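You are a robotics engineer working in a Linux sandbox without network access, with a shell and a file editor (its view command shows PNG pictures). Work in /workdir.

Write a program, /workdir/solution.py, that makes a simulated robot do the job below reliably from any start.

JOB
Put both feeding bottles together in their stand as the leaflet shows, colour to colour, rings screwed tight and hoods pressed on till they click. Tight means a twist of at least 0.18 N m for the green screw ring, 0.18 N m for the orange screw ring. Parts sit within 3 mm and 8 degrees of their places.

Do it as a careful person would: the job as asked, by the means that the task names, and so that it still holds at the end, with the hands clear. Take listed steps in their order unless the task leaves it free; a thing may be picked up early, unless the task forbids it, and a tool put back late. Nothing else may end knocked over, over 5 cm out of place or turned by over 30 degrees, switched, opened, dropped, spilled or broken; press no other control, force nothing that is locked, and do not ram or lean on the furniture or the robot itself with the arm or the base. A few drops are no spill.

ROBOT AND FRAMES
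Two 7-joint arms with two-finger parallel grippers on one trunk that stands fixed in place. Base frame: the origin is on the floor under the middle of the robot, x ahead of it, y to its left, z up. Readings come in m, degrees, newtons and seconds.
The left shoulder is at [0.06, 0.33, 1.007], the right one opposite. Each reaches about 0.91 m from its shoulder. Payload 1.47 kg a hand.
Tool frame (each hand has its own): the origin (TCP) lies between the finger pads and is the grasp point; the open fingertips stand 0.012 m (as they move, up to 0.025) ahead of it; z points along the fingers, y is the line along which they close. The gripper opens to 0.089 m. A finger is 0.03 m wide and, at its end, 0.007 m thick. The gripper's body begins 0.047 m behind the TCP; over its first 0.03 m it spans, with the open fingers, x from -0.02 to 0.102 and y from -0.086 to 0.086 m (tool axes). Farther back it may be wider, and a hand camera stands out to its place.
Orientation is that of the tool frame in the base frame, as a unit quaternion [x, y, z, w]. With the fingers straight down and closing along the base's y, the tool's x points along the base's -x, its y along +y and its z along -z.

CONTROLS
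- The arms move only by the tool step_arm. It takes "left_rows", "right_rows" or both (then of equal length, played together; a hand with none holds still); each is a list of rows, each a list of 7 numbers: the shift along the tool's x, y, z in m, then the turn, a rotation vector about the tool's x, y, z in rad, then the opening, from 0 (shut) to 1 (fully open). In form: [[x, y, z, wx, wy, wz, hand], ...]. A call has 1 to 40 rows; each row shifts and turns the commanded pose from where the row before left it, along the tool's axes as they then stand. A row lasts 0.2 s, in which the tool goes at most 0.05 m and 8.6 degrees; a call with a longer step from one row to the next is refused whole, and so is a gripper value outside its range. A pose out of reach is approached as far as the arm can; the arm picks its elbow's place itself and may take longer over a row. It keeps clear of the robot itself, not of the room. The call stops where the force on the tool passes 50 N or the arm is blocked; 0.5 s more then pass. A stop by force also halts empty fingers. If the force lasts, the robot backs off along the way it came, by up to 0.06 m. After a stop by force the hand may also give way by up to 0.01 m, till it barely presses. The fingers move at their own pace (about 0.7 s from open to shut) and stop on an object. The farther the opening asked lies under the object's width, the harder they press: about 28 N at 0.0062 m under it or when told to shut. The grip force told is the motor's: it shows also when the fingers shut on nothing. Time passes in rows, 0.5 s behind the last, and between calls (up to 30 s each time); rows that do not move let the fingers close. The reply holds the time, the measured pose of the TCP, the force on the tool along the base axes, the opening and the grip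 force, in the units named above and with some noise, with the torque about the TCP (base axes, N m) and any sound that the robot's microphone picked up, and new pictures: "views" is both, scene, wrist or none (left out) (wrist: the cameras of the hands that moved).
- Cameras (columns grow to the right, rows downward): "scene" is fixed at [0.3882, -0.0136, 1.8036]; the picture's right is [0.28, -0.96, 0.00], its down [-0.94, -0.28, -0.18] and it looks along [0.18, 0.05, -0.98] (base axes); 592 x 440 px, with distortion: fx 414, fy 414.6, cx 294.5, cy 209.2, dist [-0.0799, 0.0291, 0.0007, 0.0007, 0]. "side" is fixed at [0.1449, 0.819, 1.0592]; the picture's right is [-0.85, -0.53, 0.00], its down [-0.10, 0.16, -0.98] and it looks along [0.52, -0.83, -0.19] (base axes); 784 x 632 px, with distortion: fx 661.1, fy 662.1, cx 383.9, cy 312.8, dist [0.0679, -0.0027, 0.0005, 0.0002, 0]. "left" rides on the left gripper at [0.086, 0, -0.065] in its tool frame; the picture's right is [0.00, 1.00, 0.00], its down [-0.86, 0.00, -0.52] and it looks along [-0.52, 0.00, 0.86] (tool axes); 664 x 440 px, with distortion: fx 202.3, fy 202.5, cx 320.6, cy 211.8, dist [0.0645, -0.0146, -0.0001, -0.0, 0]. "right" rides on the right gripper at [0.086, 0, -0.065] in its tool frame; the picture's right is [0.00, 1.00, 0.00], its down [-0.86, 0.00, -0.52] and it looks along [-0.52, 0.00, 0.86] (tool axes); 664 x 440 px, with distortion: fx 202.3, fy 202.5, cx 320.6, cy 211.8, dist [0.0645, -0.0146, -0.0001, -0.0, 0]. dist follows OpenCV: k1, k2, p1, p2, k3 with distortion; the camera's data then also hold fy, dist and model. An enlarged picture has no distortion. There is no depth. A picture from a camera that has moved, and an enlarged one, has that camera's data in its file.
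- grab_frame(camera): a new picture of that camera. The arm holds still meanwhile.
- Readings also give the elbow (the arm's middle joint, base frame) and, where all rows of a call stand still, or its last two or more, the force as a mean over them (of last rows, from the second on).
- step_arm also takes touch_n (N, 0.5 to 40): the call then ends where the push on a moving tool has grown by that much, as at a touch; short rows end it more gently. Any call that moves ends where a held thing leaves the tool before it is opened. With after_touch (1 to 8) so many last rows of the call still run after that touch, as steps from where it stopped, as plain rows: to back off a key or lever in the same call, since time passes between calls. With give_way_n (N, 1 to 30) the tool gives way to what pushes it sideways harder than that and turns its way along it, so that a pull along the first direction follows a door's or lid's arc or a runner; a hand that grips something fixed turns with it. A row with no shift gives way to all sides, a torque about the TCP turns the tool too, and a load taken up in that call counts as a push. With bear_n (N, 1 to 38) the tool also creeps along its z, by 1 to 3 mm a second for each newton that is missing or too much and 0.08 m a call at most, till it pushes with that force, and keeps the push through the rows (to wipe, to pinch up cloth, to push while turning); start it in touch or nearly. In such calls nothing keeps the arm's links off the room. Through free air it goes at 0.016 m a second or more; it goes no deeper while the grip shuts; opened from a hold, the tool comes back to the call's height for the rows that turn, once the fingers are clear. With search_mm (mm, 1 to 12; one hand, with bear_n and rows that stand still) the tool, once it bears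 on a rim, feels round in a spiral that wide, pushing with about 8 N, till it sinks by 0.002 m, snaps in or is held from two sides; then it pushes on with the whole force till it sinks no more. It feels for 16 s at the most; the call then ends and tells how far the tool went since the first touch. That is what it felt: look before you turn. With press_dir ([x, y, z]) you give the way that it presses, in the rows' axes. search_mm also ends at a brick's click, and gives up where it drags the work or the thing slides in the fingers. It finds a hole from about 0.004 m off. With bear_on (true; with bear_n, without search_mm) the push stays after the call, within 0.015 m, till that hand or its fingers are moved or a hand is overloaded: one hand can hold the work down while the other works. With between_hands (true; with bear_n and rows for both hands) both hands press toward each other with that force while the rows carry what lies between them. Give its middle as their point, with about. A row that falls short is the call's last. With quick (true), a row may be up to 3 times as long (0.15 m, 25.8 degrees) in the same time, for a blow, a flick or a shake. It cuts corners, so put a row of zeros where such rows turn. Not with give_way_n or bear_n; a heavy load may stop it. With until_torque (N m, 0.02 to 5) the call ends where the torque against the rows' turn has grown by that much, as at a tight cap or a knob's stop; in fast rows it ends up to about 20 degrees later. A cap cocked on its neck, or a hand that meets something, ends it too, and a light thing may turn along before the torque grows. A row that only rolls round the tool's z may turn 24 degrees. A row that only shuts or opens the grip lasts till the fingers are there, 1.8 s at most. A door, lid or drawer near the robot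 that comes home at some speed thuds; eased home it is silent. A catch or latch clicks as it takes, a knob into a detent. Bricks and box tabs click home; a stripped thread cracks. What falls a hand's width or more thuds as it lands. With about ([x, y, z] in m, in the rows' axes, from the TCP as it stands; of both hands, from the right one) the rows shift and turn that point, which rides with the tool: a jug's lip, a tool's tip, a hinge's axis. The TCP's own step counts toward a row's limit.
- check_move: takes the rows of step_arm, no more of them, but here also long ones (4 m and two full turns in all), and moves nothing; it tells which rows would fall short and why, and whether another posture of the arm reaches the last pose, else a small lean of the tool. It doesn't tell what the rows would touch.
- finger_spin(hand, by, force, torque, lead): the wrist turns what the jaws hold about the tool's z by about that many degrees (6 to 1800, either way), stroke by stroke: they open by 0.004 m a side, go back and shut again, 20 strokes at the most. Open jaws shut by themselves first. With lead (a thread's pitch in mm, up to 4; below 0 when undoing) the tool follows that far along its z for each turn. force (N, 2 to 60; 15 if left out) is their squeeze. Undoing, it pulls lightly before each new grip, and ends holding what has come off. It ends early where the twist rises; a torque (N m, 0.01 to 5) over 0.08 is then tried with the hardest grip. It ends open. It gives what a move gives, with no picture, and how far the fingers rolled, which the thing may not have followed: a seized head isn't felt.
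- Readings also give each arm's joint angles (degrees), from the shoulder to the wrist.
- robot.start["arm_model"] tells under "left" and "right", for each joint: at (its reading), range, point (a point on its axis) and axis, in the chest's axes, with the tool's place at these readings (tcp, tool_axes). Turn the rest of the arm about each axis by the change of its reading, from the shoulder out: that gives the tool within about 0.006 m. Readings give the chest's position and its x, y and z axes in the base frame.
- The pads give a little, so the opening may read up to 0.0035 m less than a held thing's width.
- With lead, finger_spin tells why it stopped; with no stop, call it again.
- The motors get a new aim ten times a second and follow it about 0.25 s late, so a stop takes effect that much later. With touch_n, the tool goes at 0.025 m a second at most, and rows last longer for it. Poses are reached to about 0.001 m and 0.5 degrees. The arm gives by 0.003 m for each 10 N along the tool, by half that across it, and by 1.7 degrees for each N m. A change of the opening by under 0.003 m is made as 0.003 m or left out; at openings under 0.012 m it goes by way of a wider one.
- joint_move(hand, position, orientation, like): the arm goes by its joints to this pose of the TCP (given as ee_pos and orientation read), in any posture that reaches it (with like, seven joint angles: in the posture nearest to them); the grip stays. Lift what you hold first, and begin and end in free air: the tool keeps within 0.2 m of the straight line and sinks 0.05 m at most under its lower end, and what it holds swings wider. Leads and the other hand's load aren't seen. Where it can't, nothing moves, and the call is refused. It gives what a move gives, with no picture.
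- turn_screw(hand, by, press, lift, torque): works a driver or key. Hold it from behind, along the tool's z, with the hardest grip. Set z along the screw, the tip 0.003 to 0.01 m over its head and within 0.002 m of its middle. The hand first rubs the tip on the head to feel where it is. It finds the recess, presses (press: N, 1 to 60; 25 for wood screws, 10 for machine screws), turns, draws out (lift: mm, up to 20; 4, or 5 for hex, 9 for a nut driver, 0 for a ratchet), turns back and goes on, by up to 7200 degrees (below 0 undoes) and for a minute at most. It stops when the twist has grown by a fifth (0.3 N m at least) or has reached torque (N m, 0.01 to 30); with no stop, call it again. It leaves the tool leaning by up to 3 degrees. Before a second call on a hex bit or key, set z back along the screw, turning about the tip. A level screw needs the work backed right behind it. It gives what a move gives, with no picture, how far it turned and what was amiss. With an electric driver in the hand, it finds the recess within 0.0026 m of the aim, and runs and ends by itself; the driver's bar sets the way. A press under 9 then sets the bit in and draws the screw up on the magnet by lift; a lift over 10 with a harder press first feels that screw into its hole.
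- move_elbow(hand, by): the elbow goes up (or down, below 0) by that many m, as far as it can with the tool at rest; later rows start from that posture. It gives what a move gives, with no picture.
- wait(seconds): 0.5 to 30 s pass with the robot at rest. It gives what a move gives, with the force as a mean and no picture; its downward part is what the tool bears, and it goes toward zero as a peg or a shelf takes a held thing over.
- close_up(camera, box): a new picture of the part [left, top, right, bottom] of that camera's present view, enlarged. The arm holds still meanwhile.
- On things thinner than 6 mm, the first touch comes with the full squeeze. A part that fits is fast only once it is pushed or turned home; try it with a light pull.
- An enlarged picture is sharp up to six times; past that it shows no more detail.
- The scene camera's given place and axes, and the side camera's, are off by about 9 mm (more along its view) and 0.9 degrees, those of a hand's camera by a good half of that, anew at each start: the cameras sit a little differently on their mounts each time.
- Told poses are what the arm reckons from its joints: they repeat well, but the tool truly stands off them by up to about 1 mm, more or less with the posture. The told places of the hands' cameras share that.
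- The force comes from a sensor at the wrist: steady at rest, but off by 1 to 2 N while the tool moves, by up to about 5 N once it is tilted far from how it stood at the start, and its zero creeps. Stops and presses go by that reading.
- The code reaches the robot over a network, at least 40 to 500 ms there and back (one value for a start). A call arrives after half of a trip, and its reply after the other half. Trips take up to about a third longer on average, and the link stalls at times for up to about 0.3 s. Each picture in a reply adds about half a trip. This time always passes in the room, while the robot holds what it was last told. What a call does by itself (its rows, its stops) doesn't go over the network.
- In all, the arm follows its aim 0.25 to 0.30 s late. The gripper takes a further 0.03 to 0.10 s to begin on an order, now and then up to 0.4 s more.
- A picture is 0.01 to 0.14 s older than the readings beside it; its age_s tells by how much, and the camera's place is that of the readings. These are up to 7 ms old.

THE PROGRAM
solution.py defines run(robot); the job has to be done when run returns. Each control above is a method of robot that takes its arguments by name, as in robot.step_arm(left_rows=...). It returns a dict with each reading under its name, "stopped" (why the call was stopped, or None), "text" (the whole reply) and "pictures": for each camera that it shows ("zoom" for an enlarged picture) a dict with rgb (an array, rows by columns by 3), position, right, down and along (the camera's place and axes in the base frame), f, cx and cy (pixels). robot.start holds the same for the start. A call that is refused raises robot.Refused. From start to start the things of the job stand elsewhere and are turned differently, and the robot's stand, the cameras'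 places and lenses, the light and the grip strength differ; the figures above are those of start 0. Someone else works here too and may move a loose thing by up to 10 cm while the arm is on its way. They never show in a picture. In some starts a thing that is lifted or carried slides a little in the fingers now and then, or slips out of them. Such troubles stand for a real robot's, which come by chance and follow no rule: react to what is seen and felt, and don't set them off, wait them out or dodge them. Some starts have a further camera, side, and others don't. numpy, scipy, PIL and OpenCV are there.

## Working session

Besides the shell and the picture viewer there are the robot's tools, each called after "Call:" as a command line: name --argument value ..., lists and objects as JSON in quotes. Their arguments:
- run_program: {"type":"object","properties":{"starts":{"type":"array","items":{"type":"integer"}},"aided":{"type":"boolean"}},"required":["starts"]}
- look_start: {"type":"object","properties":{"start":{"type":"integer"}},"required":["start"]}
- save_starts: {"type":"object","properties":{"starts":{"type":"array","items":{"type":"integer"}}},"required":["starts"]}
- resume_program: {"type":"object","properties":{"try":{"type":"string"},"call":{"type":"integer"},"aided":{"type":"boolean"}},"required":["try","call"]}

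Start 0 reads:
clock: 0.0
left_ee_pos: [0.4169, 0.2009, 1.0783]
left_orientation: [0.0, 1.0, 0.0, 0.0]
left_wrist_force: [0.0, 0.0, 0.0]
left_ft_torque: [0.0, 0.0, 0.0]
left_opening: 0.0888
left_grasp_force: 0.0
left_joint angles: [79.7, -30.6, -45.4, 117.0, -21.3, 85.9, -139.8]
left_elbow: [0.076, 0.4519, 1.278]
right_ee_pos: [0.4199, -0.1952, 1.0822]
right_orientation: [0.0, 1.0, 0.0, 0.0]
right_wrist_force: [0.0, 0.0, 0.0]
right_ft_torque: [0.0, 0.0, 0.0]
right_opening: 0.0888
right_grasp_force: 0.1
right_joint angles: [76.8, -27.7, -43.6, 115.8, -18.8, 85.2, -141.7]
right_elbow: [0.072, -0.4379, 1.2838]
chest position: [-0.0001, 0.0001, 1.007]
chest axes: [[1.0, 0.0, 0.0], [0.0, 1.0, 0.0], [0.0, 0.0, 1.0]]
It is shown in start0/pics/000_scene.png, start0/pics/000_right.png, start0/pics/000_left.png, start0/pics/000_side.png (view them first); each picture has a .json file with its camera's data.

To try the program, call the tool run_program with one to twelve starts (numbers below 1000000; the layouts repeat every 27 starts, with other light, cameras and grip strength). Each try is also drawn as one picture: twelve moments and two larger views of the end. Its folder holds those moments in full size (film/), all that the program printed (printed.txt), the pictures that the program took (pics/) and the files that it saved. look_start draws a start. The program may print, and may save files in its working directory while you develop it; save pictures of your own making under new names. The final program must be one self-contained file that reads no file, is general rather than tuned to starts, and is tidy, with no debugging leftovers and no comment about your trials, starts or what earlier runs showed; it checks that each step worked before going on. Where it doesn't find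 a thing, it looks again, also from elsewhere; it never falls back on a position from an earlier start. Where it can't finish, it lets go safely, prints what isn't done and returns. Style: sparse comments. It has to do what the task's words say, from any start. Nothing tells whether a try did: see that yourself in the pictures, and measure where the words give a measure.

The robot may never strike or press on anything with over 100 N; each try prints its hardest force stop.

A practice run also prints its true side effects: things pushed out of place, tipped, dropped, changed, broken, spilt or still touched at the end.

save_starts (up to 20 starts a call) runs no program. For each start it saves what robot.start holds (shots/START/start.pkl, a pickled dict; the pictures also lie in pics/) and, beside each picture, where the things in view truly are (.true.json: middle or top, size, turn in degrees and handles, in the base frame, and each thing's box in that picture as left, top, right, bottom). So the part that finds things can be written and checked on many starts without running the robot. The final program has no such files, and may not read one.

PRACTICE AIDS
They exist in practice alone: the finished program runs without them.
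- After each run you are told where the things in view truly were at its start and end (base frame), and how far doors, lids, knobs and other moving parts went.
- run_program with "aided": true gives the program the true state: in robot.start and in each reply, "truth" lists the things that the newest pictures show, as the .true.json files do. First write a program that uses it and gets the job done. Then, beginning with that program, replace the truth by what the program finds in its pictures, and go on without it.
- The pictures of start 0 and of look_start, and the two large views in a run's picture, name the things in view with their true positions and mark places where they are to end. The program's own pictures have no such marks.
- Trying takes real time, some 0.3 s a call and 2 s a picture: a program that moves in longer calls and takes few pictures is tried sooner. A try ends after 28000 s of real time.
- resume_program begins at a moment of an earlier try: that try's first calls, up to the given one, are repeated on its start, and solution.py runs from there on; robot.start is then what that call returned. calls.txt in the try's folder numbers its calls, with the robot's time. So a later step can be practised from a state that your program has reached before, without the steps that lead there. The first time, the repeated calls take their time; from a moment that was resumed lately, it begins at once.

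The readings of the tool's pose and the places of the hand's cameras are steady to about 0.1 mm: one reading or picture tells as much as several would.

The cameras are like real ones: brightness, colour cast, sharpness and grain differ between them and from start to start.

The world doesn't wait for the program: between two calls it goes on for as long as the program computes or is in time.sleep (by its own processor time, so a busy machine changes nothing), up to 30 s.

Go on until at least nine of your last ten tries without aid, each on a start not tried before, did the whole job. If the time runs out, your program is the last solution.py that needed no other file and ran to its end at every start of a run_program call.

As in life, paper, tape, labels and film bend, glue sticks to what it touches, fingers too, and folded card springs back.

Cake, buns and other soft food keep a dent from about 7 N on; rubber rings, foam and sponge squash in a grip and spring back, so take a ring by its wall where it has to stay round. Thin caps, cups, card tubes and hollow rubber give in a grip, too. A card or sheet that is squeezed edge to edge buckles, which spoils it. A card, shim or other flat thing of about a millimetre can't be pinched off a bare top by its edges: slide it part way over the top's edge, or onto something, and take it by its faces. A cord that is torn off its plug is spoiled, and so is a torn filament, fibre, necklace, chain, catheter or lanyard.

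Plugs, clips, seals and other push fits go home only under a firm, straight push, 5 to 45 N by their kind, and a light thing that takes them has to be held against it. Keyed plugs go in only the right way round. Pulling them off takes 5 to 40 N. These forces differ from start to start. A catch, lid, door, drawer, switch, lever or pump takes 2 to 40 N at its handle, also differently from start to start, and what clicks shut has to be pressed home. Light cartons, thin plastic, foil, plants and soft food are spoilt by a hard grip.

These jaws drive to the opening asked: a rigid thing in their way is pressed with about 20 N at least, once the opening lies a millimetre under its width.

```bash
cd /workdir; ls -laR . | head -50; cat start0/pics/*.json; nproc; free -g; python3 -c "import sys, numpy, scipy, cv2, PIL; print(sys.version, numpy.__version__, scipy.__version__, cv2.__version__, PIL.__version__)"
```

```text
.:
total 16
drwxr-xr-x  4 agent agent 4096 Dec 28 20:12 .
drwxr-xr-x 22 root  root  4096 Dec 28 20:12 ..
drwxr-xr-x  2 agent agent 4096 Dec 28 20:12 pics
drwxr-xr-x  3 agent agent 4096 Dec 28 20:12 start0

./pics:
total 8
drwxr-xr-x 2 agent agent 4096 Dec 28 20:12 .
drwxr-xr-x 4 agent agent 4096 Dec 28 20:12 ..

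./start0:
total 12
drwxr-xr-x 3 agent agent 4096 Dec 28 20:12 .
drwxr-xr-x 4 agent agent 4096 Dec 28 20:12 ..
drwxr-xr-x 2 agent agent 4096 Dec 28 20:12 pics

./start0/pics:
total 1948
drwxr-xr-x 2 agent agent   4096 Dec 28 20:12 .
drwxr-xr-x 3 agent agent   4096 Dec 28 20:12 ..
-rw-r--r-- 1 agent agent    270 Jan  1  1970 000_left.json
-rw-r--r-- 1 agent agent 395675 Jan  1  1970 000_left.png
-rw-r--r-- 1 agent agent    270 Jan  1  1970 000_right.json
-rw-r--r-- 1 agent agent 445998 Jan  1  1970 000_right.png
-rw-r--r-- 1 agent agent    276 Jan  1  1970 000_scene.json
-rw-r--r-- 1 agent agent 404297 Jan  1  1970 000_scene.png
-rw-r--r-- 1 agent agent    276 Jan  1  1970 000_side.json
-rw-r--r-- 1 agent agent 720087 Jan  1  1970 000_side.png
{"position": [0.3309, 0.2008, 1.1433], "right": [-0.0, 1.0, 0.0008], "down": [0.8559, -0.0004, 0.5172], "along": [0.5172, 0.0007, -0.8559], "f": 202.3, "cx": 320.6, "cy": 211.8, "fy": 202.5, "dist": [0.0645, -0.0146, -0.0001, -0.0, 0], "model": "radial", "age_s": 0.047}{"position": [0.3334, -0.1946, 1.147], "right": [0.0007, 1.0, 0.001], "down": [0.8556, -0.0011, 0.5177], "along": [0.5177, 0.0005, -0.8556], "f": 202.3, "cx": 320.6, "cy": 211.8, "fy": 202.5, "dist": [0.0645, -0.0146, -0.0001, -0.0, 0], "model": "radial", "age_s": 0.03}{"position": [0.3882, -0.0136, 1.8036], "right": [0.283, -0.9591, 0.0], "down": [-0.9429, -0.2782, -0.1833], "along": [0.1758, 0.0519, -0.9831], "f": 414.0, "cx": 294.5, "cy": 209.2, "fy": 414.6, "dist": [-0.0799, 0.0291, 0.0007, 0.0007, 0], "model": "radial", "age_s": 0.078}{"position": [0.1449, 0.819, 1.0592], "right": [-0.8463, -0.5328, 0.0], "down": [-0.1035, 0.1644, -0.9809], "along": [0.5226, -0.8301, -0.1943], "f": 661.1, "cx": 383.9, "cy": 312.8, "fy": 662.1, "dist": [0.0679, -0.0027, 0.0005, 0.0002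, 0], "model": "radial", "age_s": 0.105}2
               total        used        free      shared  buff/cache   available
Mem:               3           0           3           0           0           3
Swap:              0           0           0
3.13.15 (main, Aug  5 2026, 12:25:43) [GCC 15.3.0] 2.3.5 1.16.1 4.12.0 12.3.0
```

View /workdir/start0/pics/000_scene.png

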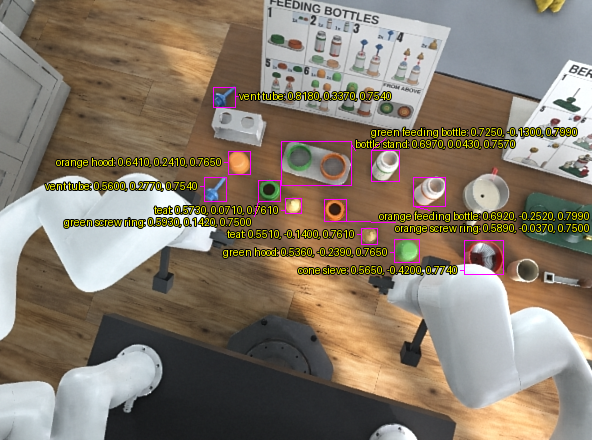

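View /workdir/start0/pics/000_right.png

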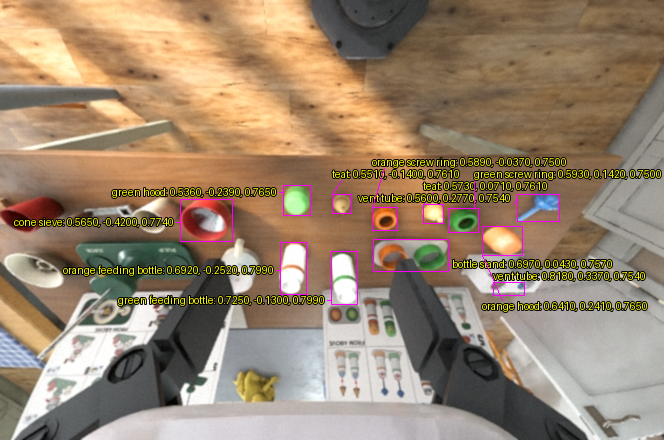

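View /workdir/start0/pics/000_left.png

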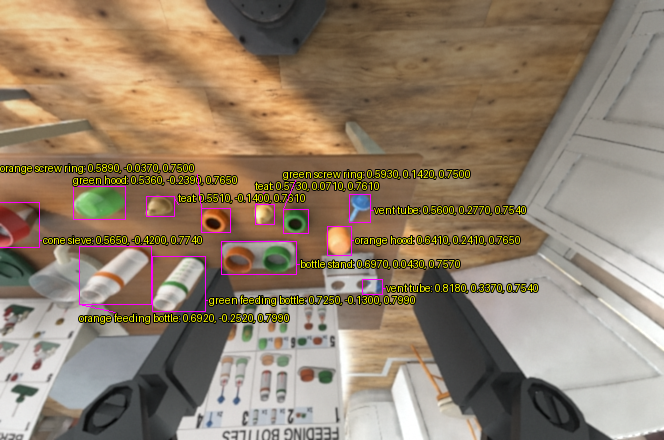

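View /workdir/start0/pics/000_side.png

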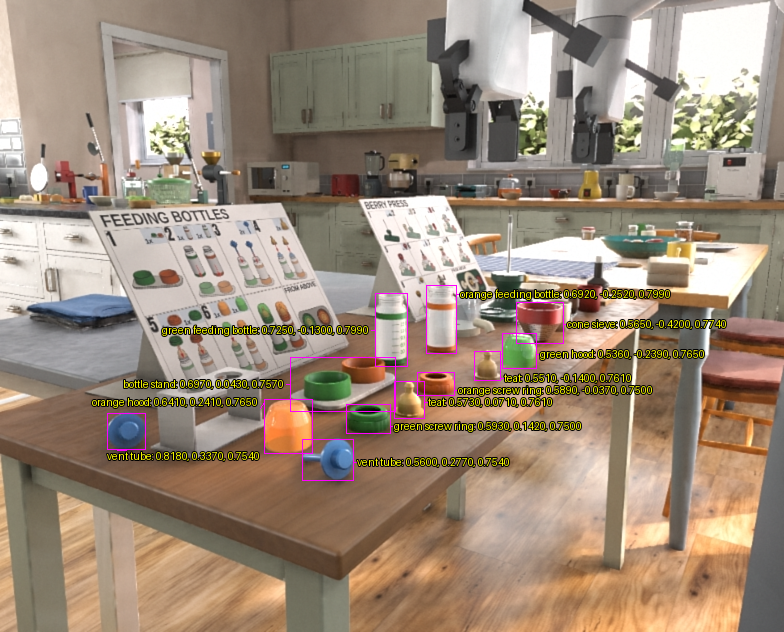

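Call:
save_starts --starts '[0,1,2,3,4,5,6,7,8,9,10,11,12,13,14,15,16,17,18,19]'

```text
shots/0: start.pkl, pics/000_scene.true.json, pics/000_right.true.json, pics/000_left.true.json, pics/000_side.true.json
shots/1: start.pkl, pics/000_scene.true.json, pics/000_right.true.json, pics/000_left.true.json, pics/000_side.true.json
shots/2: start.pkl, pics/000_scene.true.json, pics/000_right.true.json, pics/000_left.true.json, pics/000_side.true.json
shots/3: start.pkl, pics/000_scene.true.json, pics/000_right.true.json, pics/000_left.true.json, pics/000_side.true.json
shots/4: start.pkl, pics/000_scene.true.json, pics/000_right.true.json, pics/000_left.true.json, pics/000_side.true.json
shots/5: start.pkl, pics/000_scene.true.json, pics/000_right.true.json, pics/000_left.true.json, pics/000_side.true.json
shots/6: start.pkl, pics/000_scene.true.json, pics/000_right.true.json, pics/000_left.true.json, pics/000_side.true.json
shots/7: start.pkl, pics/000_scene.true.json, pics/000_right.true.json, pics/000_left.true.json, pics/000_side.true.json
shots/8: start.pkl, pics/000_scene.true.json, pics/000_right.true.json, pics/000_left.true.json, pics/000_side.true.json
shots/9: start.pkl, pics/000_scene.true.json, pics/000_right.true.json, pics/000_left.true.json, pics/000_side.true.json
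shots/10: start.pkl, pics/000_scene.true.json, pics/000_right.true.json, pics/000_left.true.json, pics/000_side.true.json
shots/11: start.pkl, pics/000_scene.true.json, pics/000_right.true.json, pics/000_left.true.json, pics/000_side.true.json
shots/12: start.pkl, pics/000_scene.true.json, pics/000_right.true.json, pics/000_left.true.json, pics/000_side.true.json
shots/13: start.pkl, pics/000_scene.true.json, pics/000_right.true.json, pics/000_left.true.json, pics/000_side.true.json
shots/14: start.pkl, pics/000_scene.true.json, pics/000_right.true.json, pics/000_left.true.json, pics/000_side.true.json
shots/15: start.pkl, pics/000_scene.true.json, pics/000_right.true.json, pics/000_left.true.json, pics/000_side.true.json
shots/16: start.pkl, pics/000_scene.true.json, pics/000_right.true.json, pics/000_left.true.json, pics/000_side.true.json
shots/17: start.pkl, pics/000_scene.true.json, pics/000_right.true.json, pics/000_left.true.json, pics/000_side.true.json
shots/18: start.pkl, pics/000_scene.true.json, pics/000_right.true.json, pics/000_left.true.json, pics/000_side.true.json
shots/19: start.pkl, pics/000_scene.true.json, pics/000_right.true.json, pics/000_left.true.json, pics/000_side.true.json
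```

Call:
save_starts --starts '[20,21,22,23,24,25,26]'

```text
shots/20: start.pkl, pics/000_scene.true.json, pics/000_right.true.json, pics/000_left.true.json, pics/000_side.true.json
shots/21: start.pkl, pics/000_scene.true.json, pics/000_right.true.json, pics/000_left.true.json, pics/000_side.true.json
shots/22: start.pkl, pics/000_scene.true.json, pics/000_right.true.json, pics/000_left.true.json, pics/000_side.true.json
shots/23: start.pkl, pics/000_scene.true.json, pics/000_right.true.json, pics/000_left.true.json, pics/000_side.true.json
shots/24: start.pkl, pics/000_scene.true.json, pics/000_right.true.json, pics/000_left.true.json, pics/000_side.true.json
shots/25: start.pkl, pics/000_scene.true.json, pics/000_right.true.json, pics/000_left.true.json, pics/000_side.true.json
shots/26: start.pkl, pics/000_scene.true.json, pics/000_right.true.json, pics/000_left.true.json, pics/000_side.true.json
```

```bash
cd /workdir; ls shots/0 shots/0/pics; cat shots/0/pics/000_scene.true.json; echo; python3 -c "
import pickle, numpy as np
d=pickle.load(open('shots/0/start.pkl','rb'))
for k,v in d.items():
    if k=='pictures':
        for c,p in v.items(): print(c,{a:(b.shape if hasattr(b,'shape') else b) for a,b in p.items()})
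    else: print(k, v)
"
```

```text
shots/0:
pics
start.pkl

shots/0/pics:
000_left.json
000_left.png
000_left.true.json
000_right.json
000_right.png
000_right.true.json
000_scene.json
000_scene.png
000_scene.true.json
000_side.json
000_side.png
000_side.true.json
{"time_s": 0.0, "things": [{"name": "bottle stand", "centre": [0.697, 0.043, 0.757], "size": [0.18, 0.088, 0.034], "yaw": -90.0, "tilt": 0, "foot_top_z": [0.74, 0.774], "box": [281, 141, 351, 185]}, {"name": "green feeding bottle", "centre": [0.725, -0.13, 0.799], "size": [0.054, 0.054, 0.118], "yaw": -113.0, "tilt": 0, "foot_top_z": [0.74, 0.858], "box": [371, 150, 399, 181]}, {"name": "vent tube", "centre": [0.818, 0.337, 0.754], "size": [0.041, 0.041, 0.075], "yaw": -113.0, "tilt": 74, "foot_top_z": [0.724, 0.784], "box": [213, 87, 235, 107]}, {"name": "teat", "centre": [0.573, 0.071, 0.761], "size": [0.04, 0.04, 0.042], "yaw": 170.0, "tilt": 0, "foot_top_z": [0.74, 0.782], "box": [285, 198, 301, 213]}, {"name": "orange feeding bottle", "centre": [0.692, -0.252, 0.799], "size": [0.054, 0.054, 0.118], "yaw": -37.0, "tilt": 0, "foot_top_z": [0.74, 0.858], "box": [413, 177, 445, 206]}, {"name": "vent tube", "centre": [0.56, 0.277, 0.754], "size": [0.041, 0.041, 0.075], "yaw": -111.0, "tilt": 74, "foot_top_z": [0.718, 0.789], "box": [204, 177, 226, 201]}, {"name": "teat", "centre": [0.551, -0.14, 0.761], "size": [0.04, 0.04, 0.042], "yaw": -24.0, "tilt": 0, "foot_top_z": [0.74, 0.782], "box": [361, 228, 377, 244]}, {"name": "green screw ring", "centre": [0.593, 0.142, 0.75], "size": [0.054, 0.054, 0.021], "yaw": 9.0, "tilt": 0, "foot_top_z": [0.74, 0.761], "box": [258, 180, 280, 201]}, {"name": "green hood", "centre": [0.536, -0.239, 0.765], "size": [0.055, 0.055, 0.05], "yaw": -180.0, "tilt": 0, "foot_top_z":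 [0.74, 0.79], "box": [394, 239, 419, 262]}, {"name": "orange screw ring", "centre": [0.589, -0.037, 0.75], "size": [0.054, 0.054, 0.021], "yaw": 135.0, "tilt": 0, "foot_top_z": [0.74, 0.761], "box": [324, 199, 346, 221]}, {"name": "orange hood", "centre": [0.641, 0.241, 0.765], "size": [0.055, 0.055, 0.05], "yaw": -7.0, "tilt": 0, "foot_top_z": [0.74, 0.79], "box": [228, 151, 250, 174]}, {"name": "cone sieve", "centre": [0.565, -0.42, 0.774], "size": [0.083, 0.083, 0.068], "yaw": -90.0, "tilt": 0, "foot_top_z": [0.74, 0.808], "box": [464, 240, 503, 274]}]}
stopped None
text clock: 0.0
left_ee_pos: [0.4169, 0.2009, 1.0783]
left_orientation: [0.0, 1.0, 0.0, 0.0]
left_wrist_force: [0.0, 0.0, 0.0]
left_ft_torque: [0.0, 0.0, 0.0]
left_opening: 0.0888
left_grasp_force: 0.0
left_joint angles: [79.7, -30.6, -45.4, 117.0, -21.3, 85.9, -139.8]
left_elbow: [0.076, 0.4519, 1.278]
right_ee_pos: [0.4199, -0.1952, 1.0822]
right_orientation: [0.0, 1.0, 0.0, 0.0]
right_wrist_force: [0.0, 0.0, 0.0]
right_ft_torque: [0.0, 0.0, 0.0]
right_opening: 0.0888
right_grasp_force: 0.1
right_joint angles: [76.8, -27.7, -43.6, 115.8, -18.8, 85.2, -141.7]
right_elbow: [0.072, -0.4379, 1.2838]
chest position: [-0.0001, 0.0001, 1.007]
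chest axes: [[1.0, 0.0, 0.0], [0.0, 1.0, 0.0], [0.0, 0.0, 1.0]]
clock 0.0
left_ee_pos [0.4169, 0.2009, 1.0783]
left_orientation [0.0, 1.0, 0.0, 0.0]
left_wrist_force [0.0, 0.0, 0.0]
left_ft_torque [0.0, 0.0, 0.0]
left_opening 0.0888
left_grasp_force 0.0
left_joint angles [79.7, -30.6, -45.4, 117.0, -21.3, 85.9, -139.8]
left_elbow [0.076, 0.4519, 1.278]
right_ee_pos [0.4199, -0.1952, 1.0822]
right_orientation [0.0, 1.0, 0.0, 0.0]
right_wrist_force [0.0, 0.0, 0.0]
right_ft_torque [0.0, 0.0, 0.0]
right_opening 0.0888
right_grasp_force 0.1
right_joint angles [76.8, -27.7, -43.6, 115.8, -18.8, 85.2, -141.7]
right_elbow [0.072, -0.4379, 1.2838]
chest position [-0.0001, 0.0001, 1.007]
chest axes [[1.0, 0.0, 0.0], [0.0, 1.0, 0.0], [0.0, 0.0, 1.0]]
scene {'position': (3,), 'right': (3,), 'down': (3,), 'along': (3,), 'f': 414.0, 'cx': 294.5, 'cy': 209.2, 'fy': 414.6, 'dist': (5,), 'model': 'radial', 'age_s': 0.078, 'rgb': (440, 592, 3)}
right {'position': (3,), 'right': (3,), 'down': (3,), 'along': (3,), 'f': 202.3, 'cx': 320.6, 'cy': 211.8, 'fy': 202.5, 'dist': (5,), 'model': 'radial', 'age_s': 0.03, 'rgb': (440, 664, 3)}
left {'position': (3,), 'right': (3,), 'down': (3,), 'along': (3,), 'f': 202.3, 'cx': 320.6, 'cy': 211.8, 'fy': 202.5, 'dist': (5,), 'model': 'radial', 'age_s': 0.047, 'rgb': (440, 664, 3)}
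side {'position': (3,), 'right': (3,), 'down': (3,), 'along': (3,), 'f': 661.1, 'cx': 383.9, 'cy': 312.8, 'fy': 662.1, 'dist': (5,), 'model': 'radial', 'age_s': 0.105, 'rgb': (632, 784, 3)}
arm_model {'left': {'at': [79.69, -30.61, -45.43, 117.03, -21.32, 85.85, -139.81], 'range': [[-175.0, 175.0], [-116.0, 118.0], [-175.0, 175.0], [-3.0, 181.0], [-175.0, 175.0], [-95.0, 178.0], [-175.0, 175.0]], 'point': [[0.06, 0.33, 0.0], [0.06, 0.33, 0.0], [0.0333, 0.4768, 0.2522], [0.0758, 0.4523, 0.2709], [0.3589, 0.25, 0.318], [0.3589, 0.25, 0.318], [0.417, 0.201, 0.221]], 'axis': [[0.0, 0.0, -1.0], [0.9839, 0.1789, 0.0], [0.0911, -0.501, -0.8606], [0.5808, 0.7287, -0.3627], [-0.762, 0.6435, 0.0728], [0.6452, 0.764, -0.0002], [0.0005, -0.0002, 1.0]], 'slides': [False, False, False, False, False, False, False], 'tcp': [0.4169, 0.201, 0.0712], 'tool_axes': [[-1.0, -0.0002, 0.0005], [-0.0002, 1.0, 0.0002], [-0.0005, 0.0002, -1.0]]}, 'right': {'at': [76.84, -27.66, -43.63, 115.79, -18.76, 85.24, -141.69], 'range': [[-175.0, 175.0], [-116.0, 118.0], [-175.0, 175.0], [-3.0, 181.0], [-175.0, 175.0], [-95.0, 178.0], [-175.0, 175.0]], 'point': [[0.06, -0.33, 0.0], [0.06, -0.33, 0.0], [0.029, -0.4624, 0.2595], [0.072, -0.4379, 0.2772], [0.3601, -0.2422, 0.3219], [0.3601, -0.2422, 0.3219], [0.4198, -0.1952, 0.225]], 'axis': [[0.0, 0.0, 1.0], [-0.9737, 0.2277, 0.0], [-0.1057, -0.452, 0.8857], [-0.5657, 0.7598, 0.3203], [0.7823, 0.6174, -0.0828], [-0.6195, 0.785, -0.0002], [0.0003, 0.0, -1.0]], 'slides': [False, False, False, False, False, False, False], 'tcp': [0.4198, -0.1952, 0.0752], 'tool_axes': [[-1.0, 0.0006, -0.0003], [0.0006, 1.0, 0.0], [0.0003, 0.0, -1.0]]}}
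```

```bash
cd /workdir; mkdir -p tmp; cat > tmp/mont.py <<'E'
import pickle, numpy as np, cv2, json
ims=[]
for s in range(27):
    d=pickle.load(open(f'shots/{s}/start.pkl','rb'))
    im=d['pictures']['scene']['rgb'][:,:,::-1].copy()
    print(s, im.shape, list(d['pictures']), d['left_ee_pos'], d['right_ee_pos'], d['pictures']['scene']['position'], d['pictures']['left']['rgb'].shape, d['pictures']['left']['f'])
    im=cv2.resize(im,(592,440))
    cv2.putText(im,str(s),(5,25),0,0.8,(0,255,255),2)
    ims.append(im)
for k in range(3):
    m=np.vstack([np.hstack(ims[k*9+r*3:k*9+r*3+3]) for r in range(3)])
    cv2.imwrite(f'tmp/m{k}.png',m)
E
python3 tmp/mont.py
cat > tmp/tr.py <<'E'
import json,glob
for s in range(27):
    T={}
    for c in ['scene','left','right','side']:
        try: t=json.load(open(f'shots/{s}/pics/000_{c}.true.json'))['things']
        except: continue
        for o in t: T[(o['name'],tuple(o['centre']))]=o
    print('---',s)
    for k,o in sorted(T.items()): print('  ',o['name'],o['centre'],o['size'],o['yaw'],o['tilt'],o['foot_top_z'], {a:b for a,b in o.items() if a not in ('name','centre','size','yaw','tilt','foot_top_z','box')})
E
python3 tmp/tr.py > tmp/truth.txt; head -150 tmp/truth.txt
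```

```text
0 (440, 592, 3) ['scene', 'right', 'left', 'side'] [0.4169, 0.2009, 1.0783] [0.4199, -0.1952, 1.0822] [ 0.3882 -0.0136  1.8036] (440, 664, 3) 202.3
1 (440, 592, 3) ['scene', 'right', 'left', 'side'] [0.4881, 0.4149, 0.9988] [0.4481, -0.1166, 0.9935] [0.2118 0.1492 1.7599] (440, 664, 3) 202.3
2 (440, 592, 3) ['scene', 'right', 'left', 'side'] [0.4423, 0.1362, 1.0339] [0.3811, -0.2629, 1.0906] [ 0.6715 -0.1792  1.7533] (440, 664, 3) 202.3
3 (440, 592, 3) ['scene', 'right', 'left', 'side'] [0.4228, 0.189, 1.0838] [0.416, -0.2026, 1.0683] [ 0.5452 -0.0651  1.818 ] (440, 664, 3) 202.3
4 (440, 592, 3) ['scene', 'right', 'left', 'side'] [0.3542, 0.1663, 1.0915] [0.4525, -0.0968, 1.0462] [ 0.6651 -0.0068  1.8195] (440, 664, 3) 202.3
5 (440, 592, 3) ['scene', 'right', 'left', 'side'] [0.4306, 0.3318, 1.0604] [0.453, -0.0973, 1.0038] [ 0.3677 -0.1087  1.7748] (440, 664, 3) 202.3
6 (440, 592, 3) ['scene', 'right', 'left', 'side'] [0.4891, 0.3913, 1.0136] [0.3836, -0.0776, 1.0856] [0.1704 0.2133 1.7997] (440, 664, 3) 202.3
7 (440, 592, 3) ['scene', 'right', 'left', 'side'] [0.4299, 0.1711, 1.0549] [0.4382, -0.1515, 1.0437] [ 0.2758 -0.2488  2.1058] (440, 664, 3) 202.3
8 (440, 592, 3) ['scene', 'right', 'left', 'side'] [0.451, 0.2661, 1.0365] [0.485, -0.2408, 0.991] [ 0.2711 -0.0174  1.7667] (440, 664, 3) 202.3
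9 (440, 592, 3) ['scene', 'right', 'left', 'side'] [0.3718, 0.1237, 1.079] [0.4166, -0.2015, 1.0471] [ 0.6025 -0.253   1.7805] (440, 664, 3) 202.3
10 (440, 592, 3) ['scene', 'right', 'left', 'side'] [0.4557, 0.0843, 0.9981] [0.3806, -0.2625, 1.0615] [ 0.3827 -0.3906  1.7342] (440, 664, 3) 202.3
11 (440, 592, 3) ['scene', 'right', 'left', 'side'] [0.4893, 0.2146, 0.9884] [0.4236, -0.1856, 1.0787] [0.1497 0.2894 2.115 ] (440, 664, 3) 202.3
12 (440, 592, 3) ['scene', 'right', 'left', 'side'] [0.3736, 0.1182, 1.0685] [0.4081, -0.2181, 1.0915] [0.6782 0.2611 1.7024] (440, 664, 3) 202.3
13 (440, 592, 3) ['scene', 'right', 'left', 'side'] [0.4356, 0.1559, 0.9911] [0.3752, -0.2712, 1.0773] [ 0.3377 -0.2003  1.8118] (440, 664, 3) 202.3
14 (440, 592, 3) ['scene', 'right', 'left', 'side'] [0.431, 0.1684, 1.012] [0.4849, -0.2005, 0.9839] [0.7816 0.1503 1.744 ] (440, 664, 3) 202.3
15 (440, 592, 3) ['scene', 'right', 'left', 'side'] [0.3623, 0.1499, 1.0867] [0.4555, -0.1869, 0.9962] [ 0.3552 -0.015   1.8055] (440, 664, 3) 202.3
16 (440, 592, 3) ['scene', 'right', 'left', 'side'] [0.4541, 0.0911, 1.0355] [0.3719, -0.2753, 1.0906] [ 0.3596 -0.0115  1.6997] (440, 664, 3) 202.3
17 (440, 592, 3) ['scene', 'right', 'left', 'side'] [0.4557, 0.082, 1.0016] [0.3859, -0.255, 1.0903] [ 0.6812 -0.097   1.7257] (440, 664, 3) 202.3
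18 (440, 592, 3) ['scene', 'right', 'left', 'side'] [0.4117, 0.5218, 1.0471] [0.4253, -0.3624, 1.0902] [0.1723 0.248  2.1444] (440, 664, 3) 202.3
19 (440, 592, 3) ['scene', 'right', 'left', 'side'] [0.3752, 0.1125, 1.0922] [0.3972, -0.2374, 1.0646] [0.3899 0.1305 1.7332] (440, 664, 3) 202.3
20 (440, 592, 3) ['scene', 'right', 'left', 'side'] [0.3861, 0.0641, 1.061] [0.3969, -0.2382, 1.0608] [ 0.4467 -0.1158  1.7754] (440, 664, 3) 202.3
21 (440, 592, 3) ['scene', 'right', 'left', 'side'] [0.4746, 0.3558, 1.0674] [0.3822, -0.0841, 1.0887] [0.3792 0.2197 1.7006] (440, 664, 3) 202.3
22 (440, 592, 3) ['scene', 'right', 'left', 'side'] [0.373, 0.2734, 1.09] [0.4597, -0.0577, 1.006] [0.4136 0.3538 2.1728] (440, 664, 3) 202.3
23 (440, 592, 3) ['scene', 'right', 'left', 'side'] [0.4558, 0.0787, 1.0028] [0.4606, -0.2221, 0.9904] [ 0.5998 -0.0413  1.7309] (440, 664, 3) 202.3
24 (440, 592, 3) ['scene', 'right', 'left', 'side'] [0.398, 0.2361, 1.0522] [0.5214, -0.0933, 1.0165] [0.4285 0.1587 1.753 ] (440, 664, 3) 202.3
25 (440, 592, 3) ['scene', 'right', 'left', 'side'] [0.4567, 0.0761, 0.9837] [0.4486, -0.2481, 1.082] [0.3451 0.0848 2.1729] (440, 664, 3) 202.3
26 (440, 592, 3) ['scene', 'right', 'left', 'side'] [0.4963, 0.0861, 1.0867] [0.4886, -0.2292, 1.006] [0.3401 0.0241 1.7016] (440, 664, 3) 202.3
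--- 0
   bottle stand [0.697, 0.043, 0.757] [0.18, 0.088, 0.034] -90.0 0 [0.74, 0.774] {}
   cone sieve [0.565, -0.42, 0.774] [0.083, 0.083, 0.068] -90.0 0 [0.74, 0.808] {}
   green feeding bottle [0.725, -0.13, 0.799] [0.054, 0.054, 0.118] -113.0 0 [0.74, 0.858] {}
   green hood [0.536, -0.239, 0.765] [0.055, 0.055, 0.05] -180.0 0 [0.74, 0.79] {}
   green screw ring [0.593, 0.142, 0.75] [0.054, 0.054, 0.021] 9.0 0 [0.74, 0.761] {}
   orange feeding bottle [0.692, -0.252, 0.799] [0.054, 0.054, 0.118] -37.0 0 [0.74, 0.858] {}
   orange hood [0.641, 0.241, 0.765] [0.055, 0.055, 0.05] -7.0 0 [0.74, 0.79] {}
   orange screw ring [0.589, -0.037, 0.75] [0.054, 0.054, 0.021] 135.0 0 [0.74, 0.761] {}
   teat [0.551, -0.14, 0.761] [0.04, 0.04, 0.042] -24.0 0 [0.74, 0.782] {}
   teat [0.573, 0.071, 0.761] [0.04, 0.04, 0.042] 170.0 0 [0.74, 0.782] {}
   vent tube [0.56, 0.277, 0.754] [0.041, 0.041, 0.075] -111.0 74 [0.718, 0.789] {}
   vent tube [0.818, 0.337, 0.754] [0.041, 0.041, 0.075] -113.0 74 [0.724, 0.784] {}
--- 1
   bottle stand [0.658, 0.137, 0.757] [0.18, 0.088, 0.034] -94.0 0 [0.74, 0.774] {}
   cone sieve [0.515, -0.37, 0.774] [0.083, 0.083, 0.068] -90.0 0 [0.74, 0.808] {}
   drip rack [0.715, 0.362, 0.774] [0.132, 0.072, 0.069] -99.0 0 [0.74, 0.809] {}
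   green feeding bottle [0.675, -0.03, 0.799] [0.054, 0.054, 0.118] 12.0 0 [0.74, 0.858] {}
   green hood [0.561, -0.097, 0.765] [0.055, 0.055, 0.05] -115.0 0 [0.74, 0.79] {}
   green screw ring [0.518, 0.103, 0.75] [0.054, 0.054, 0.021] 109.0 0 [0.74, 0.761] {}
   orange feeding bottle [0.687, -0.119, 0.799] [0.054, 0.054, 0.118] -119.0 0 [0.74, 0.858] {}
   orange hood [0.506, 0.363, 0.765] [0.055, 0.055, 0.05] -41.0 0 [0.74, 0.79] {}
   orange screw ring [0.499, 0.009, 0.75] [0.054, 0.054, 0.021] 110.0 0 [0.74, 0.761] {}
   press bowl [0.679, -0.35, 0.773] [0.179, 0.092, 0.066] -12.0 0 [0.74, 0.806] {}
   pulp cup [0.515, -0.48, 0.769] [0.056, 0.056, 0.058] -90.0 0 [0.74, 0.798] {}
   teat [0.468, 0.243, 0.761] [0.04, 0.04, 0.042] -157.0 0 [0.74, 0.782] {}
   teat [0.539, 0.188, 0.761] [0.04, 0.04, 0.042] 129.0 0 [0.74, 0.782] {}
   vent tube [0.664, 0.428, 0.754] [0.041, 0.041, 0.075] -50.0 74 [0.716, 0.791] {}
   vent tube [0.763, 0.422, 0.753] [0.041, 0.041, 0.075] 25.0 74 [0.72, 0.787] {}
--- 2
   bottle stand [0.603, -0.068, 0.757] [0.18, 0.088, 0.034] -90.0 0 [0.74, 0.774] {}
   cone sieve [0.465, -0.52, 0.774] [0.083, 0.083, 0.068] -90.0 0 [0.74, 0.808] {}
   drip rack [0.671, 0.139, 0.774] [0.132, 0.072, 0.069] -67.0 0 [0.74, 0.809] {}
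   green feeding bottle [0.496, -0.007, 0.799] [0.054, 0.054, 0.118] 25.0 0 [0.74, 0.858] {}
   green hood [0.596, -0.387, 0.765] [0.055, 0.055, 0.05] 103.0 0 [0.74, 0.79] {}
   green screw ring [0.488, 0.131, 0.75] [0.054, 0.054, 0.021] 12.0 0 [0.74, 0.761] {}
   orange feeding bottle [0.42, -0.291, 0.799] [0.054, 0.054, 0.118] 35.0 0 [0.74, 0.858] {}
   orange hood [0.404, 0.035, 0.765] [0.055, 0.055, 0.05] 130.0 0 [0.74, 0.79] {}
   orange screw ring [0.611, -0.302, 0.75] [0.054, 0.054, 0.021] -37.0 0 [0.74, 0.761] {}
   teat [0.567, 0.104, 0.761] [0.04, 0.04, 0.042] 77.0 0 [0.74, 0.782] {}
   teat [0.705, -0.024, 0.761] [0.04, 0.04, 0.042] -110.0 0 [0.74, 0.782] {}
   vent tube [0.561, 0.206, 0.754] [0.041, 0.041, 0.075] 89.0 74 [0.717, 0.791] {}
   vent tube [0.673, 0.217, 0.755] [0.041, 0.041, 0.075] -157.0 78 [0.727, 0.783] {}
--- 3
   bottle stand [0.648, 0.056, 0.757] [0.18, 0.088, 0.034] -2.0 0 [0.74, 0.774] {}
   cone sieve [0.565, -0.47, 0.774] [0.083, 0.083, 0.068] -90.0 0 [0.74, 0.808] {}
   green feeding bottle [0.527, -0.1, 0.799] [0.054, 0.054, 0.118] -82.0 0 [0.74, 0.858] {}
   green hood [0.532, -0.185, 0.765] [0.055, 0.055, 0.05] 163.0 0 [0.74, 0.79] {}
   green screw ring [0.507, 0.034, 0.75] [0.054, 0.054, 0.021] -18.0 0 [0.74, 0.761] {}
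   orange feeding bottle [0.74, -0.095, 0.799] [0.054, 0.054, 0.118] -128.0 0 [0.74, 0.858] {}
   orange hood [0.628, 0.206, 0.765] [0.055, 0.055, 0.05] -46.0 0 [0.74, 0.79] {}
   orange screw ring [0.613, -0.092, 0.75] [0.054, 0.054, 0.021] -75.0 0 [0.74, 0.761] {}
   teat [0.531, -0.262, 0.761] [0.04, 0.04, 0.042] -89.0 0 [0.74, 0.782] {}
   teat [0.788, 0.059, 0.761] [0.04, 0.04, 0.042] 59.0 0 [0.74, 0.782] {}
   vent tube [0.521, 0.206, 0.754] [0.041, 0.041, 0.075] 125.0 74 [0.716, 0.791] {}
   vent tube [0.854, 0.308, 0.754] [0.041, 0.041, 0.075] -55.0 74 [0.716, 0.791] {}
--- 4
   bottle stand [0.652, 0.137, 0.757] [0.18, 0.088, 0.034] 65.0 0 [0.74, 0.774] {}
   cone sieve [0.465, -0.37, 0.774] [0.083, 0.083, 0.068] -90.0 0 [0.74, 0.808] {}
   green feeding bottle [0.7, -0.014, 0.799] [0.054, 0.054, 0.118] 18.0 0 [0.74, 0.858] {}
   green hood [0.43, -0.102, 0.765] [0.055, 0.055, 0.05] 74.0 0 [0.74, 0.79] {}
   green screw ring [0.48, 0.31, 0.75] [0.054, 0.054, 0.021] -93.0 0 [0.74, 0.761] {}
   orange feeding bottle [0.592, -0.14, 0.799] [0.054, 0.054, 0.118] -79.0 0 [0.74, 0.858] {}
   orange hood [0.398, 0.146, 0.765] [0.055, 0.055, 0.05] -23.0 0 [0.74, 0.79] {}
   orange screw ring [0.536, -0.227, 0.75] [0.054, 0.054, 0.021] -76.0 0 [0.74, 0.761] {}
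   press bowl [0.629, -0.35, 0.773] [0.179, 0.092, 0.066] -12.0 0 [0.74, 0.806] {}
   teat [0.531, 0.165, 0.761] [0.04, 0.04, 0.042] -155.0 0 [0.74, 0.782] {}
   teat [0.604, -0.023, 0.761] [0.04, 0.04, 0.042] 146.0 0 [0.74, 0.782] {}
   vent tube [0.676, 0.331, 0.753] [0.041, 0.041, 0.075] -29.0 74 [0.716, 0.791] {}
   vent tube [0.712, 0.422, 0.754] [0.041, 0.041, 0.075] -41.0 74 [0.724, 0.784] {}
--- 5
   bottle stand [0.66, 0.045, 0.757] [0.18, 0.088, 0.034] -90.0 0 [0.74, 0.774] {}
   cone sieve [0.515, -0.42, 0.774] [0.083, 0.083, 0.068] -90.0 0 [0.74, 0.808] {}
   drip rack [0.713, 0.307, 0.774] [0.132, 0.072, 0.069] -99.0 0 [0.74, 0.809] {}
   green feeding bottle [0.713, -0.128, 0.799] [0.054, 0.054, 0.118] 62.0 0 [0.74, 0.858] {}
   green hood [0.537, 0.018, 0.765] [0.055, 0.055, 0.05] 24.0 0 [0.74, 0.79] {}
   green screw ring [0.556, 0.131, 0.75] [0.054, 0.054, 0.021] 161.0 0 [0.74, 0.761] {}
   orange feeding bottle [0.619, -0.249, 0.799] [0.054, 0.054, 0.118] 92.0 0 [0.74, 0.858] {}
   orange hood [0.466, 0.269, 0.765] [0.055, 0.055, 0.05] -138.0 0 [0.74, 0.79] {}
   orange screw ring [0.6, -0.145, 0.75] [0.054, 0.054, 0.021] -79.0 0 [0.74, 0.761] {}
   press bowl [0.679, -0.4, 0.773] [0.179, 0.092, 0.066] -12.0 0 [0.74, 0.806] {}
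   teat [0.455, 0.145, 0.761] [0.04, 0.04, 0.042] 53.0 0 [0.74, 0.782] {}
   teat [0.595, 0.313, 0.761] [0.04, 0.04, 0.042] 96.0 0 [0.74, 0.782] {}
   vent tube [0.712, 0.187, 0.754] [0.041, 0.041, 0.075] 176.0 74 [0.716, 0.791] {}
   vent tube [0.742, 0.388, 0.754] [0.041, 0.041, 0.075] 95.0 74 [0.717, 0.79] {}
--- 6
   bottle stand [0.597, 0.143, 0.757] [0.18, 0.088, 0.034] 100.0 0 [0.74, 0.774] {}
   cone sieve [0.465, -0.37, 0.774] [0.083, 0.083, 0.068] -90.0 0 [0.74, 0.808] {}
   drip rack [0.671, 0.354, 0.774] [0.132, 0.072, 0.069] -91.0 0 [0.74, 0.809] {}
   green feeding bottle [0.551, -0.196, 0.799] [0.054, 0.054, 0.118] -129.0 0 [0.74, 0.858] {}
   green hood [0.761, -0.203, 0.765] [0.055, 0.055, 0.05] -40.0 0 [0.74, 0.79] {}
   green screw ring [0.516, -0.025, 0.75] [0.054, 0.054, 0.021] 77.0 0 [0.74, 0.761] {}
   orange feeding bottle [0.655, -0.117, 0.799] [0.054, 0.054, 0.118] 75.0 0 [0.74, 0.858] {}
   orange hood [0.46, 0.346, 0.765] [0.055, 0.055, 0.05] 133.0 0 [0.74, 0.79] {}
   orange screw ring [0.433, -0.227, 0.75] [0.054, 0.054, 0.021] 21.0 0 [0.74, 0.761] {}
   teat [0.434, 0.053, 0.761] [0.04, 0.04, 0.042] -117.0 0 [0.74, 0.782] {}
   teat [0.582, 0.375, 0.761] [0.04, 0.04, 0.042] 132.0 0 [0.74, 0.782] {}
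   vent tube [0.557, 0.336, 0.754] [0.041, 0.041, 0.075] -9.0 74 [0.717, 0.79] {}
   vent tube [0.763, 0.435, 0.754] [0.041, 0.041, 0.075] -63.0 74 [0.717, 0.79] {}
--- 7
   bottle stand [0.678, -0.023, 0.757] [0.18, 0.088, 0.034] -146.0 0 [0.74, 0.774] {}
   cone sieve [0.565, -0.42, 0.774] [0.083, 0.083, 0.068] -90.0 0 [0.74, 0.808] {}
   drip rack [0.74, 0.296, 0.774] [0.132, 0.072, 0.069] -84.0 0 [0.74, 0.809] {}
   green feeding bottle [0.605, -0.161, 0.799] [0.054, 0.054, 0.118] -20.0 0 [0.74, 0.858] {}
   green hood [0.592, -0.266, 0.765] [0.055, 0.055, 0.05] -145.0 0 [0.74, 0.79] {}
   green screw ring [0.622, 0.112, 0.75] [0.054, 0.054, 0.021] -9.0 0 [0.74, 0.761] {}
   orange feeding bottle [0.71, -0.258, 0.799] [0.054, 0.054, 0.118] -121.0 0 [0.74, 0.858] {}
   orange hood [0.538, 0.203, 0.765] [0.055, 0.055, 0.05] 62.0 0 [0.74, 0.79] {}
   orange screw ring [0.516, -0.016, 0.75] [0.054, 0.054, 0.021] -71.0 0 [0.74, 0.761] {}
   teat [0.519, 0.084, 0.761] [0.04, 0.04, 0.042] -116.0 0 [0.74, 0.782] {}
   teat [0.743, 0.181, 0.761] [0.04, 0.04, 0.042] -117.0 0 [0.74, 0.782] {}
   vent tube [0.651, 0.21, 0.754] [0.041, 0.041, 0.075] -51.0 74 [0.72, 0.787] {}
   vent tube [0.788, 0.325, 0.755] [0.041, 0.041, 0.075] 130.0 78 [0.727, 0.783] {}
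--- 8
   bottle stand [0.69, 0.019, 0.757] [0.18, 0.088, 0.034] 96.0 0 [0.74, 0.774] {}
   cone sieve [0.515, -0.42, 0.774] [0.083, 0.083, 0.068] -90.0 0 [0.74, 0.808] {}
   drip rack [0.7, 0.28, 0.774] [0.132, 0.072, 0.069] -90.0 0 [0.74, 0.809] {}
   green feeding bottle [0.58, -0.13, 0.799] [0.054, 0.054, 0.118] -167.0 0 [0.74, 0.858] {}
   green hood [0.557, -0.255, 0.765] [0.055, 0.055, 0.05] -59.0 0 [0.74, 0.79] {}
   green screw ring [0.893, 0.285, 0.75] [0.054, 0.054, 0.021] 73.0 0 [0.74, 0.761] {}
   orange feeding bottle [0.697, -0.163, 0.799] [0.054, 0.054, 0.118] -127.0 0 [0.74, 0.858] {}
   orange hood [0.607, 0.192, 0.765] [0.055, 0.055, 0.05] 98.0 0 [0.74, 0.79] {}
   orange screw ring [0.495, -0.148, 0.75] [0.054, 0.054, 0.021] -60.0 0 [0.74, 0.761] {}
   press bowl [0.679, -0.4, 0.773] [0.179, 0.092, 0.066] -12.0 0 [0.74, 0.806] {}
   pulp cup [0.515, -0.53, 0.769] [0.056, 0.056, 0.058] -90.0 0 [0.74, 0.798] {}
   teat [0.508, -0.047, 0.761] [0.04, 0.04, 0.042] 98.0 0 [0.74, 0.782] {}
   teat [0.55, 0.268, 0.761] [0.04, 0.04, 0.042] 96.0 0 [0.74, 0.782] {}
   vent tube [0.5, 0.363, 0.754] [0.041, 0.041, 0.075] 156.0 74 [0.716, 0.792] {}
   vent tube [0.537, 0.18, 0.754] [0.041, 0.041, 0.075] -120.0 74 [0.72, 0.787] {}
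--- 9
   bottle stand [0.6, 0.007, 0.757] [0.18, 0.088, 0.034] -86.0 0 [0.74, 0.774] {}
   cone sieve [0.465, -0.42, 0.774] [0.083, 0.083, 0.068] -90.0 0 [0.74, 0.808] {}
   drip rack [0.65, 0.28, 0.774] [0.132, 0.072, 0.069] -90.0 0 [0.74, 0.809] {}
   green feeding bottle [0.64, -0.168, 0.799] [0.054, 0.054, 0.118] -72.0 0 [0.74, 0.858] {}
   green hood [0.472, -0.24, 0.765] [0.055, 0.055, 0.05] -26.0 0 [0.74, 0.79] {}
   green screw ring [0.527, 0.197, 0.75] [0.054, 0.054, 0.021] 65.0 0 [0.74, 0.761] {}
   orange feeding bottle [0.696, -0.266, 0.799] [0.054, 0.054, 0.118] 57.0 0 [0.74, 0.858] {}
   orange hood [0.468, 0.3, 0.765] [0.055, 0.055, 0.05] -80.0 0 [0.74, 0.79] {}
   orange screw ring [0.436, -0.095, 0.75] [0.054, 0.054, 0.021] 73.0 0 [0.74, 0.761] {}
   press bowl [0.629, -0.4, 0.773] [0.179, 0.092, 0.066] -12.0 0 [0.74, 0.806] {}
   pulp cup [0.465, -0.53, 0.769] [0.056, 0.056, 0.058] -90.0 0 [0.74, 0.798] {}
   teat [0.427, -0.006, 0.761] [0.04, 0.04, 0.042] -98.0 0 [0.74, 0.782] {}
   teat [0.694, 0.113, 0.761] [0.04, 0.04, 0.042] 168.0 0 [0.74, 0.782] {}
   vent tube [0.431, 0.165, 0.754] [0.041, 0.041, 0.075] -65.0 74 [0.719, 0.788] {}
   vent tube [0.717, 0.347, 0.753] [0.041, 0.041, 0.075] 87.0 74 [0.72, 0.787] {}
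--- 10
   bottle stand [0.684, -0.047, 0.757] [0.18, 0.088, 0.034] -92.0 0 [0.74, 0.774] {}
   cone sieve [0.515, -0.52, 0.774] [0.083, 0.083, 0.068] -90.0 0 [0.74, 0.808] {}
   drip rack [0.702, 0.174, 0.774] [0.132, 0.072, 0.069] -90.0 0 [0.74, 0.809] {}
   green feeding bottle [0.498, -0.11, 0.799] [0.054, 0.054, 0.118] 23.0 0 [0.74, 0.858] {}
```

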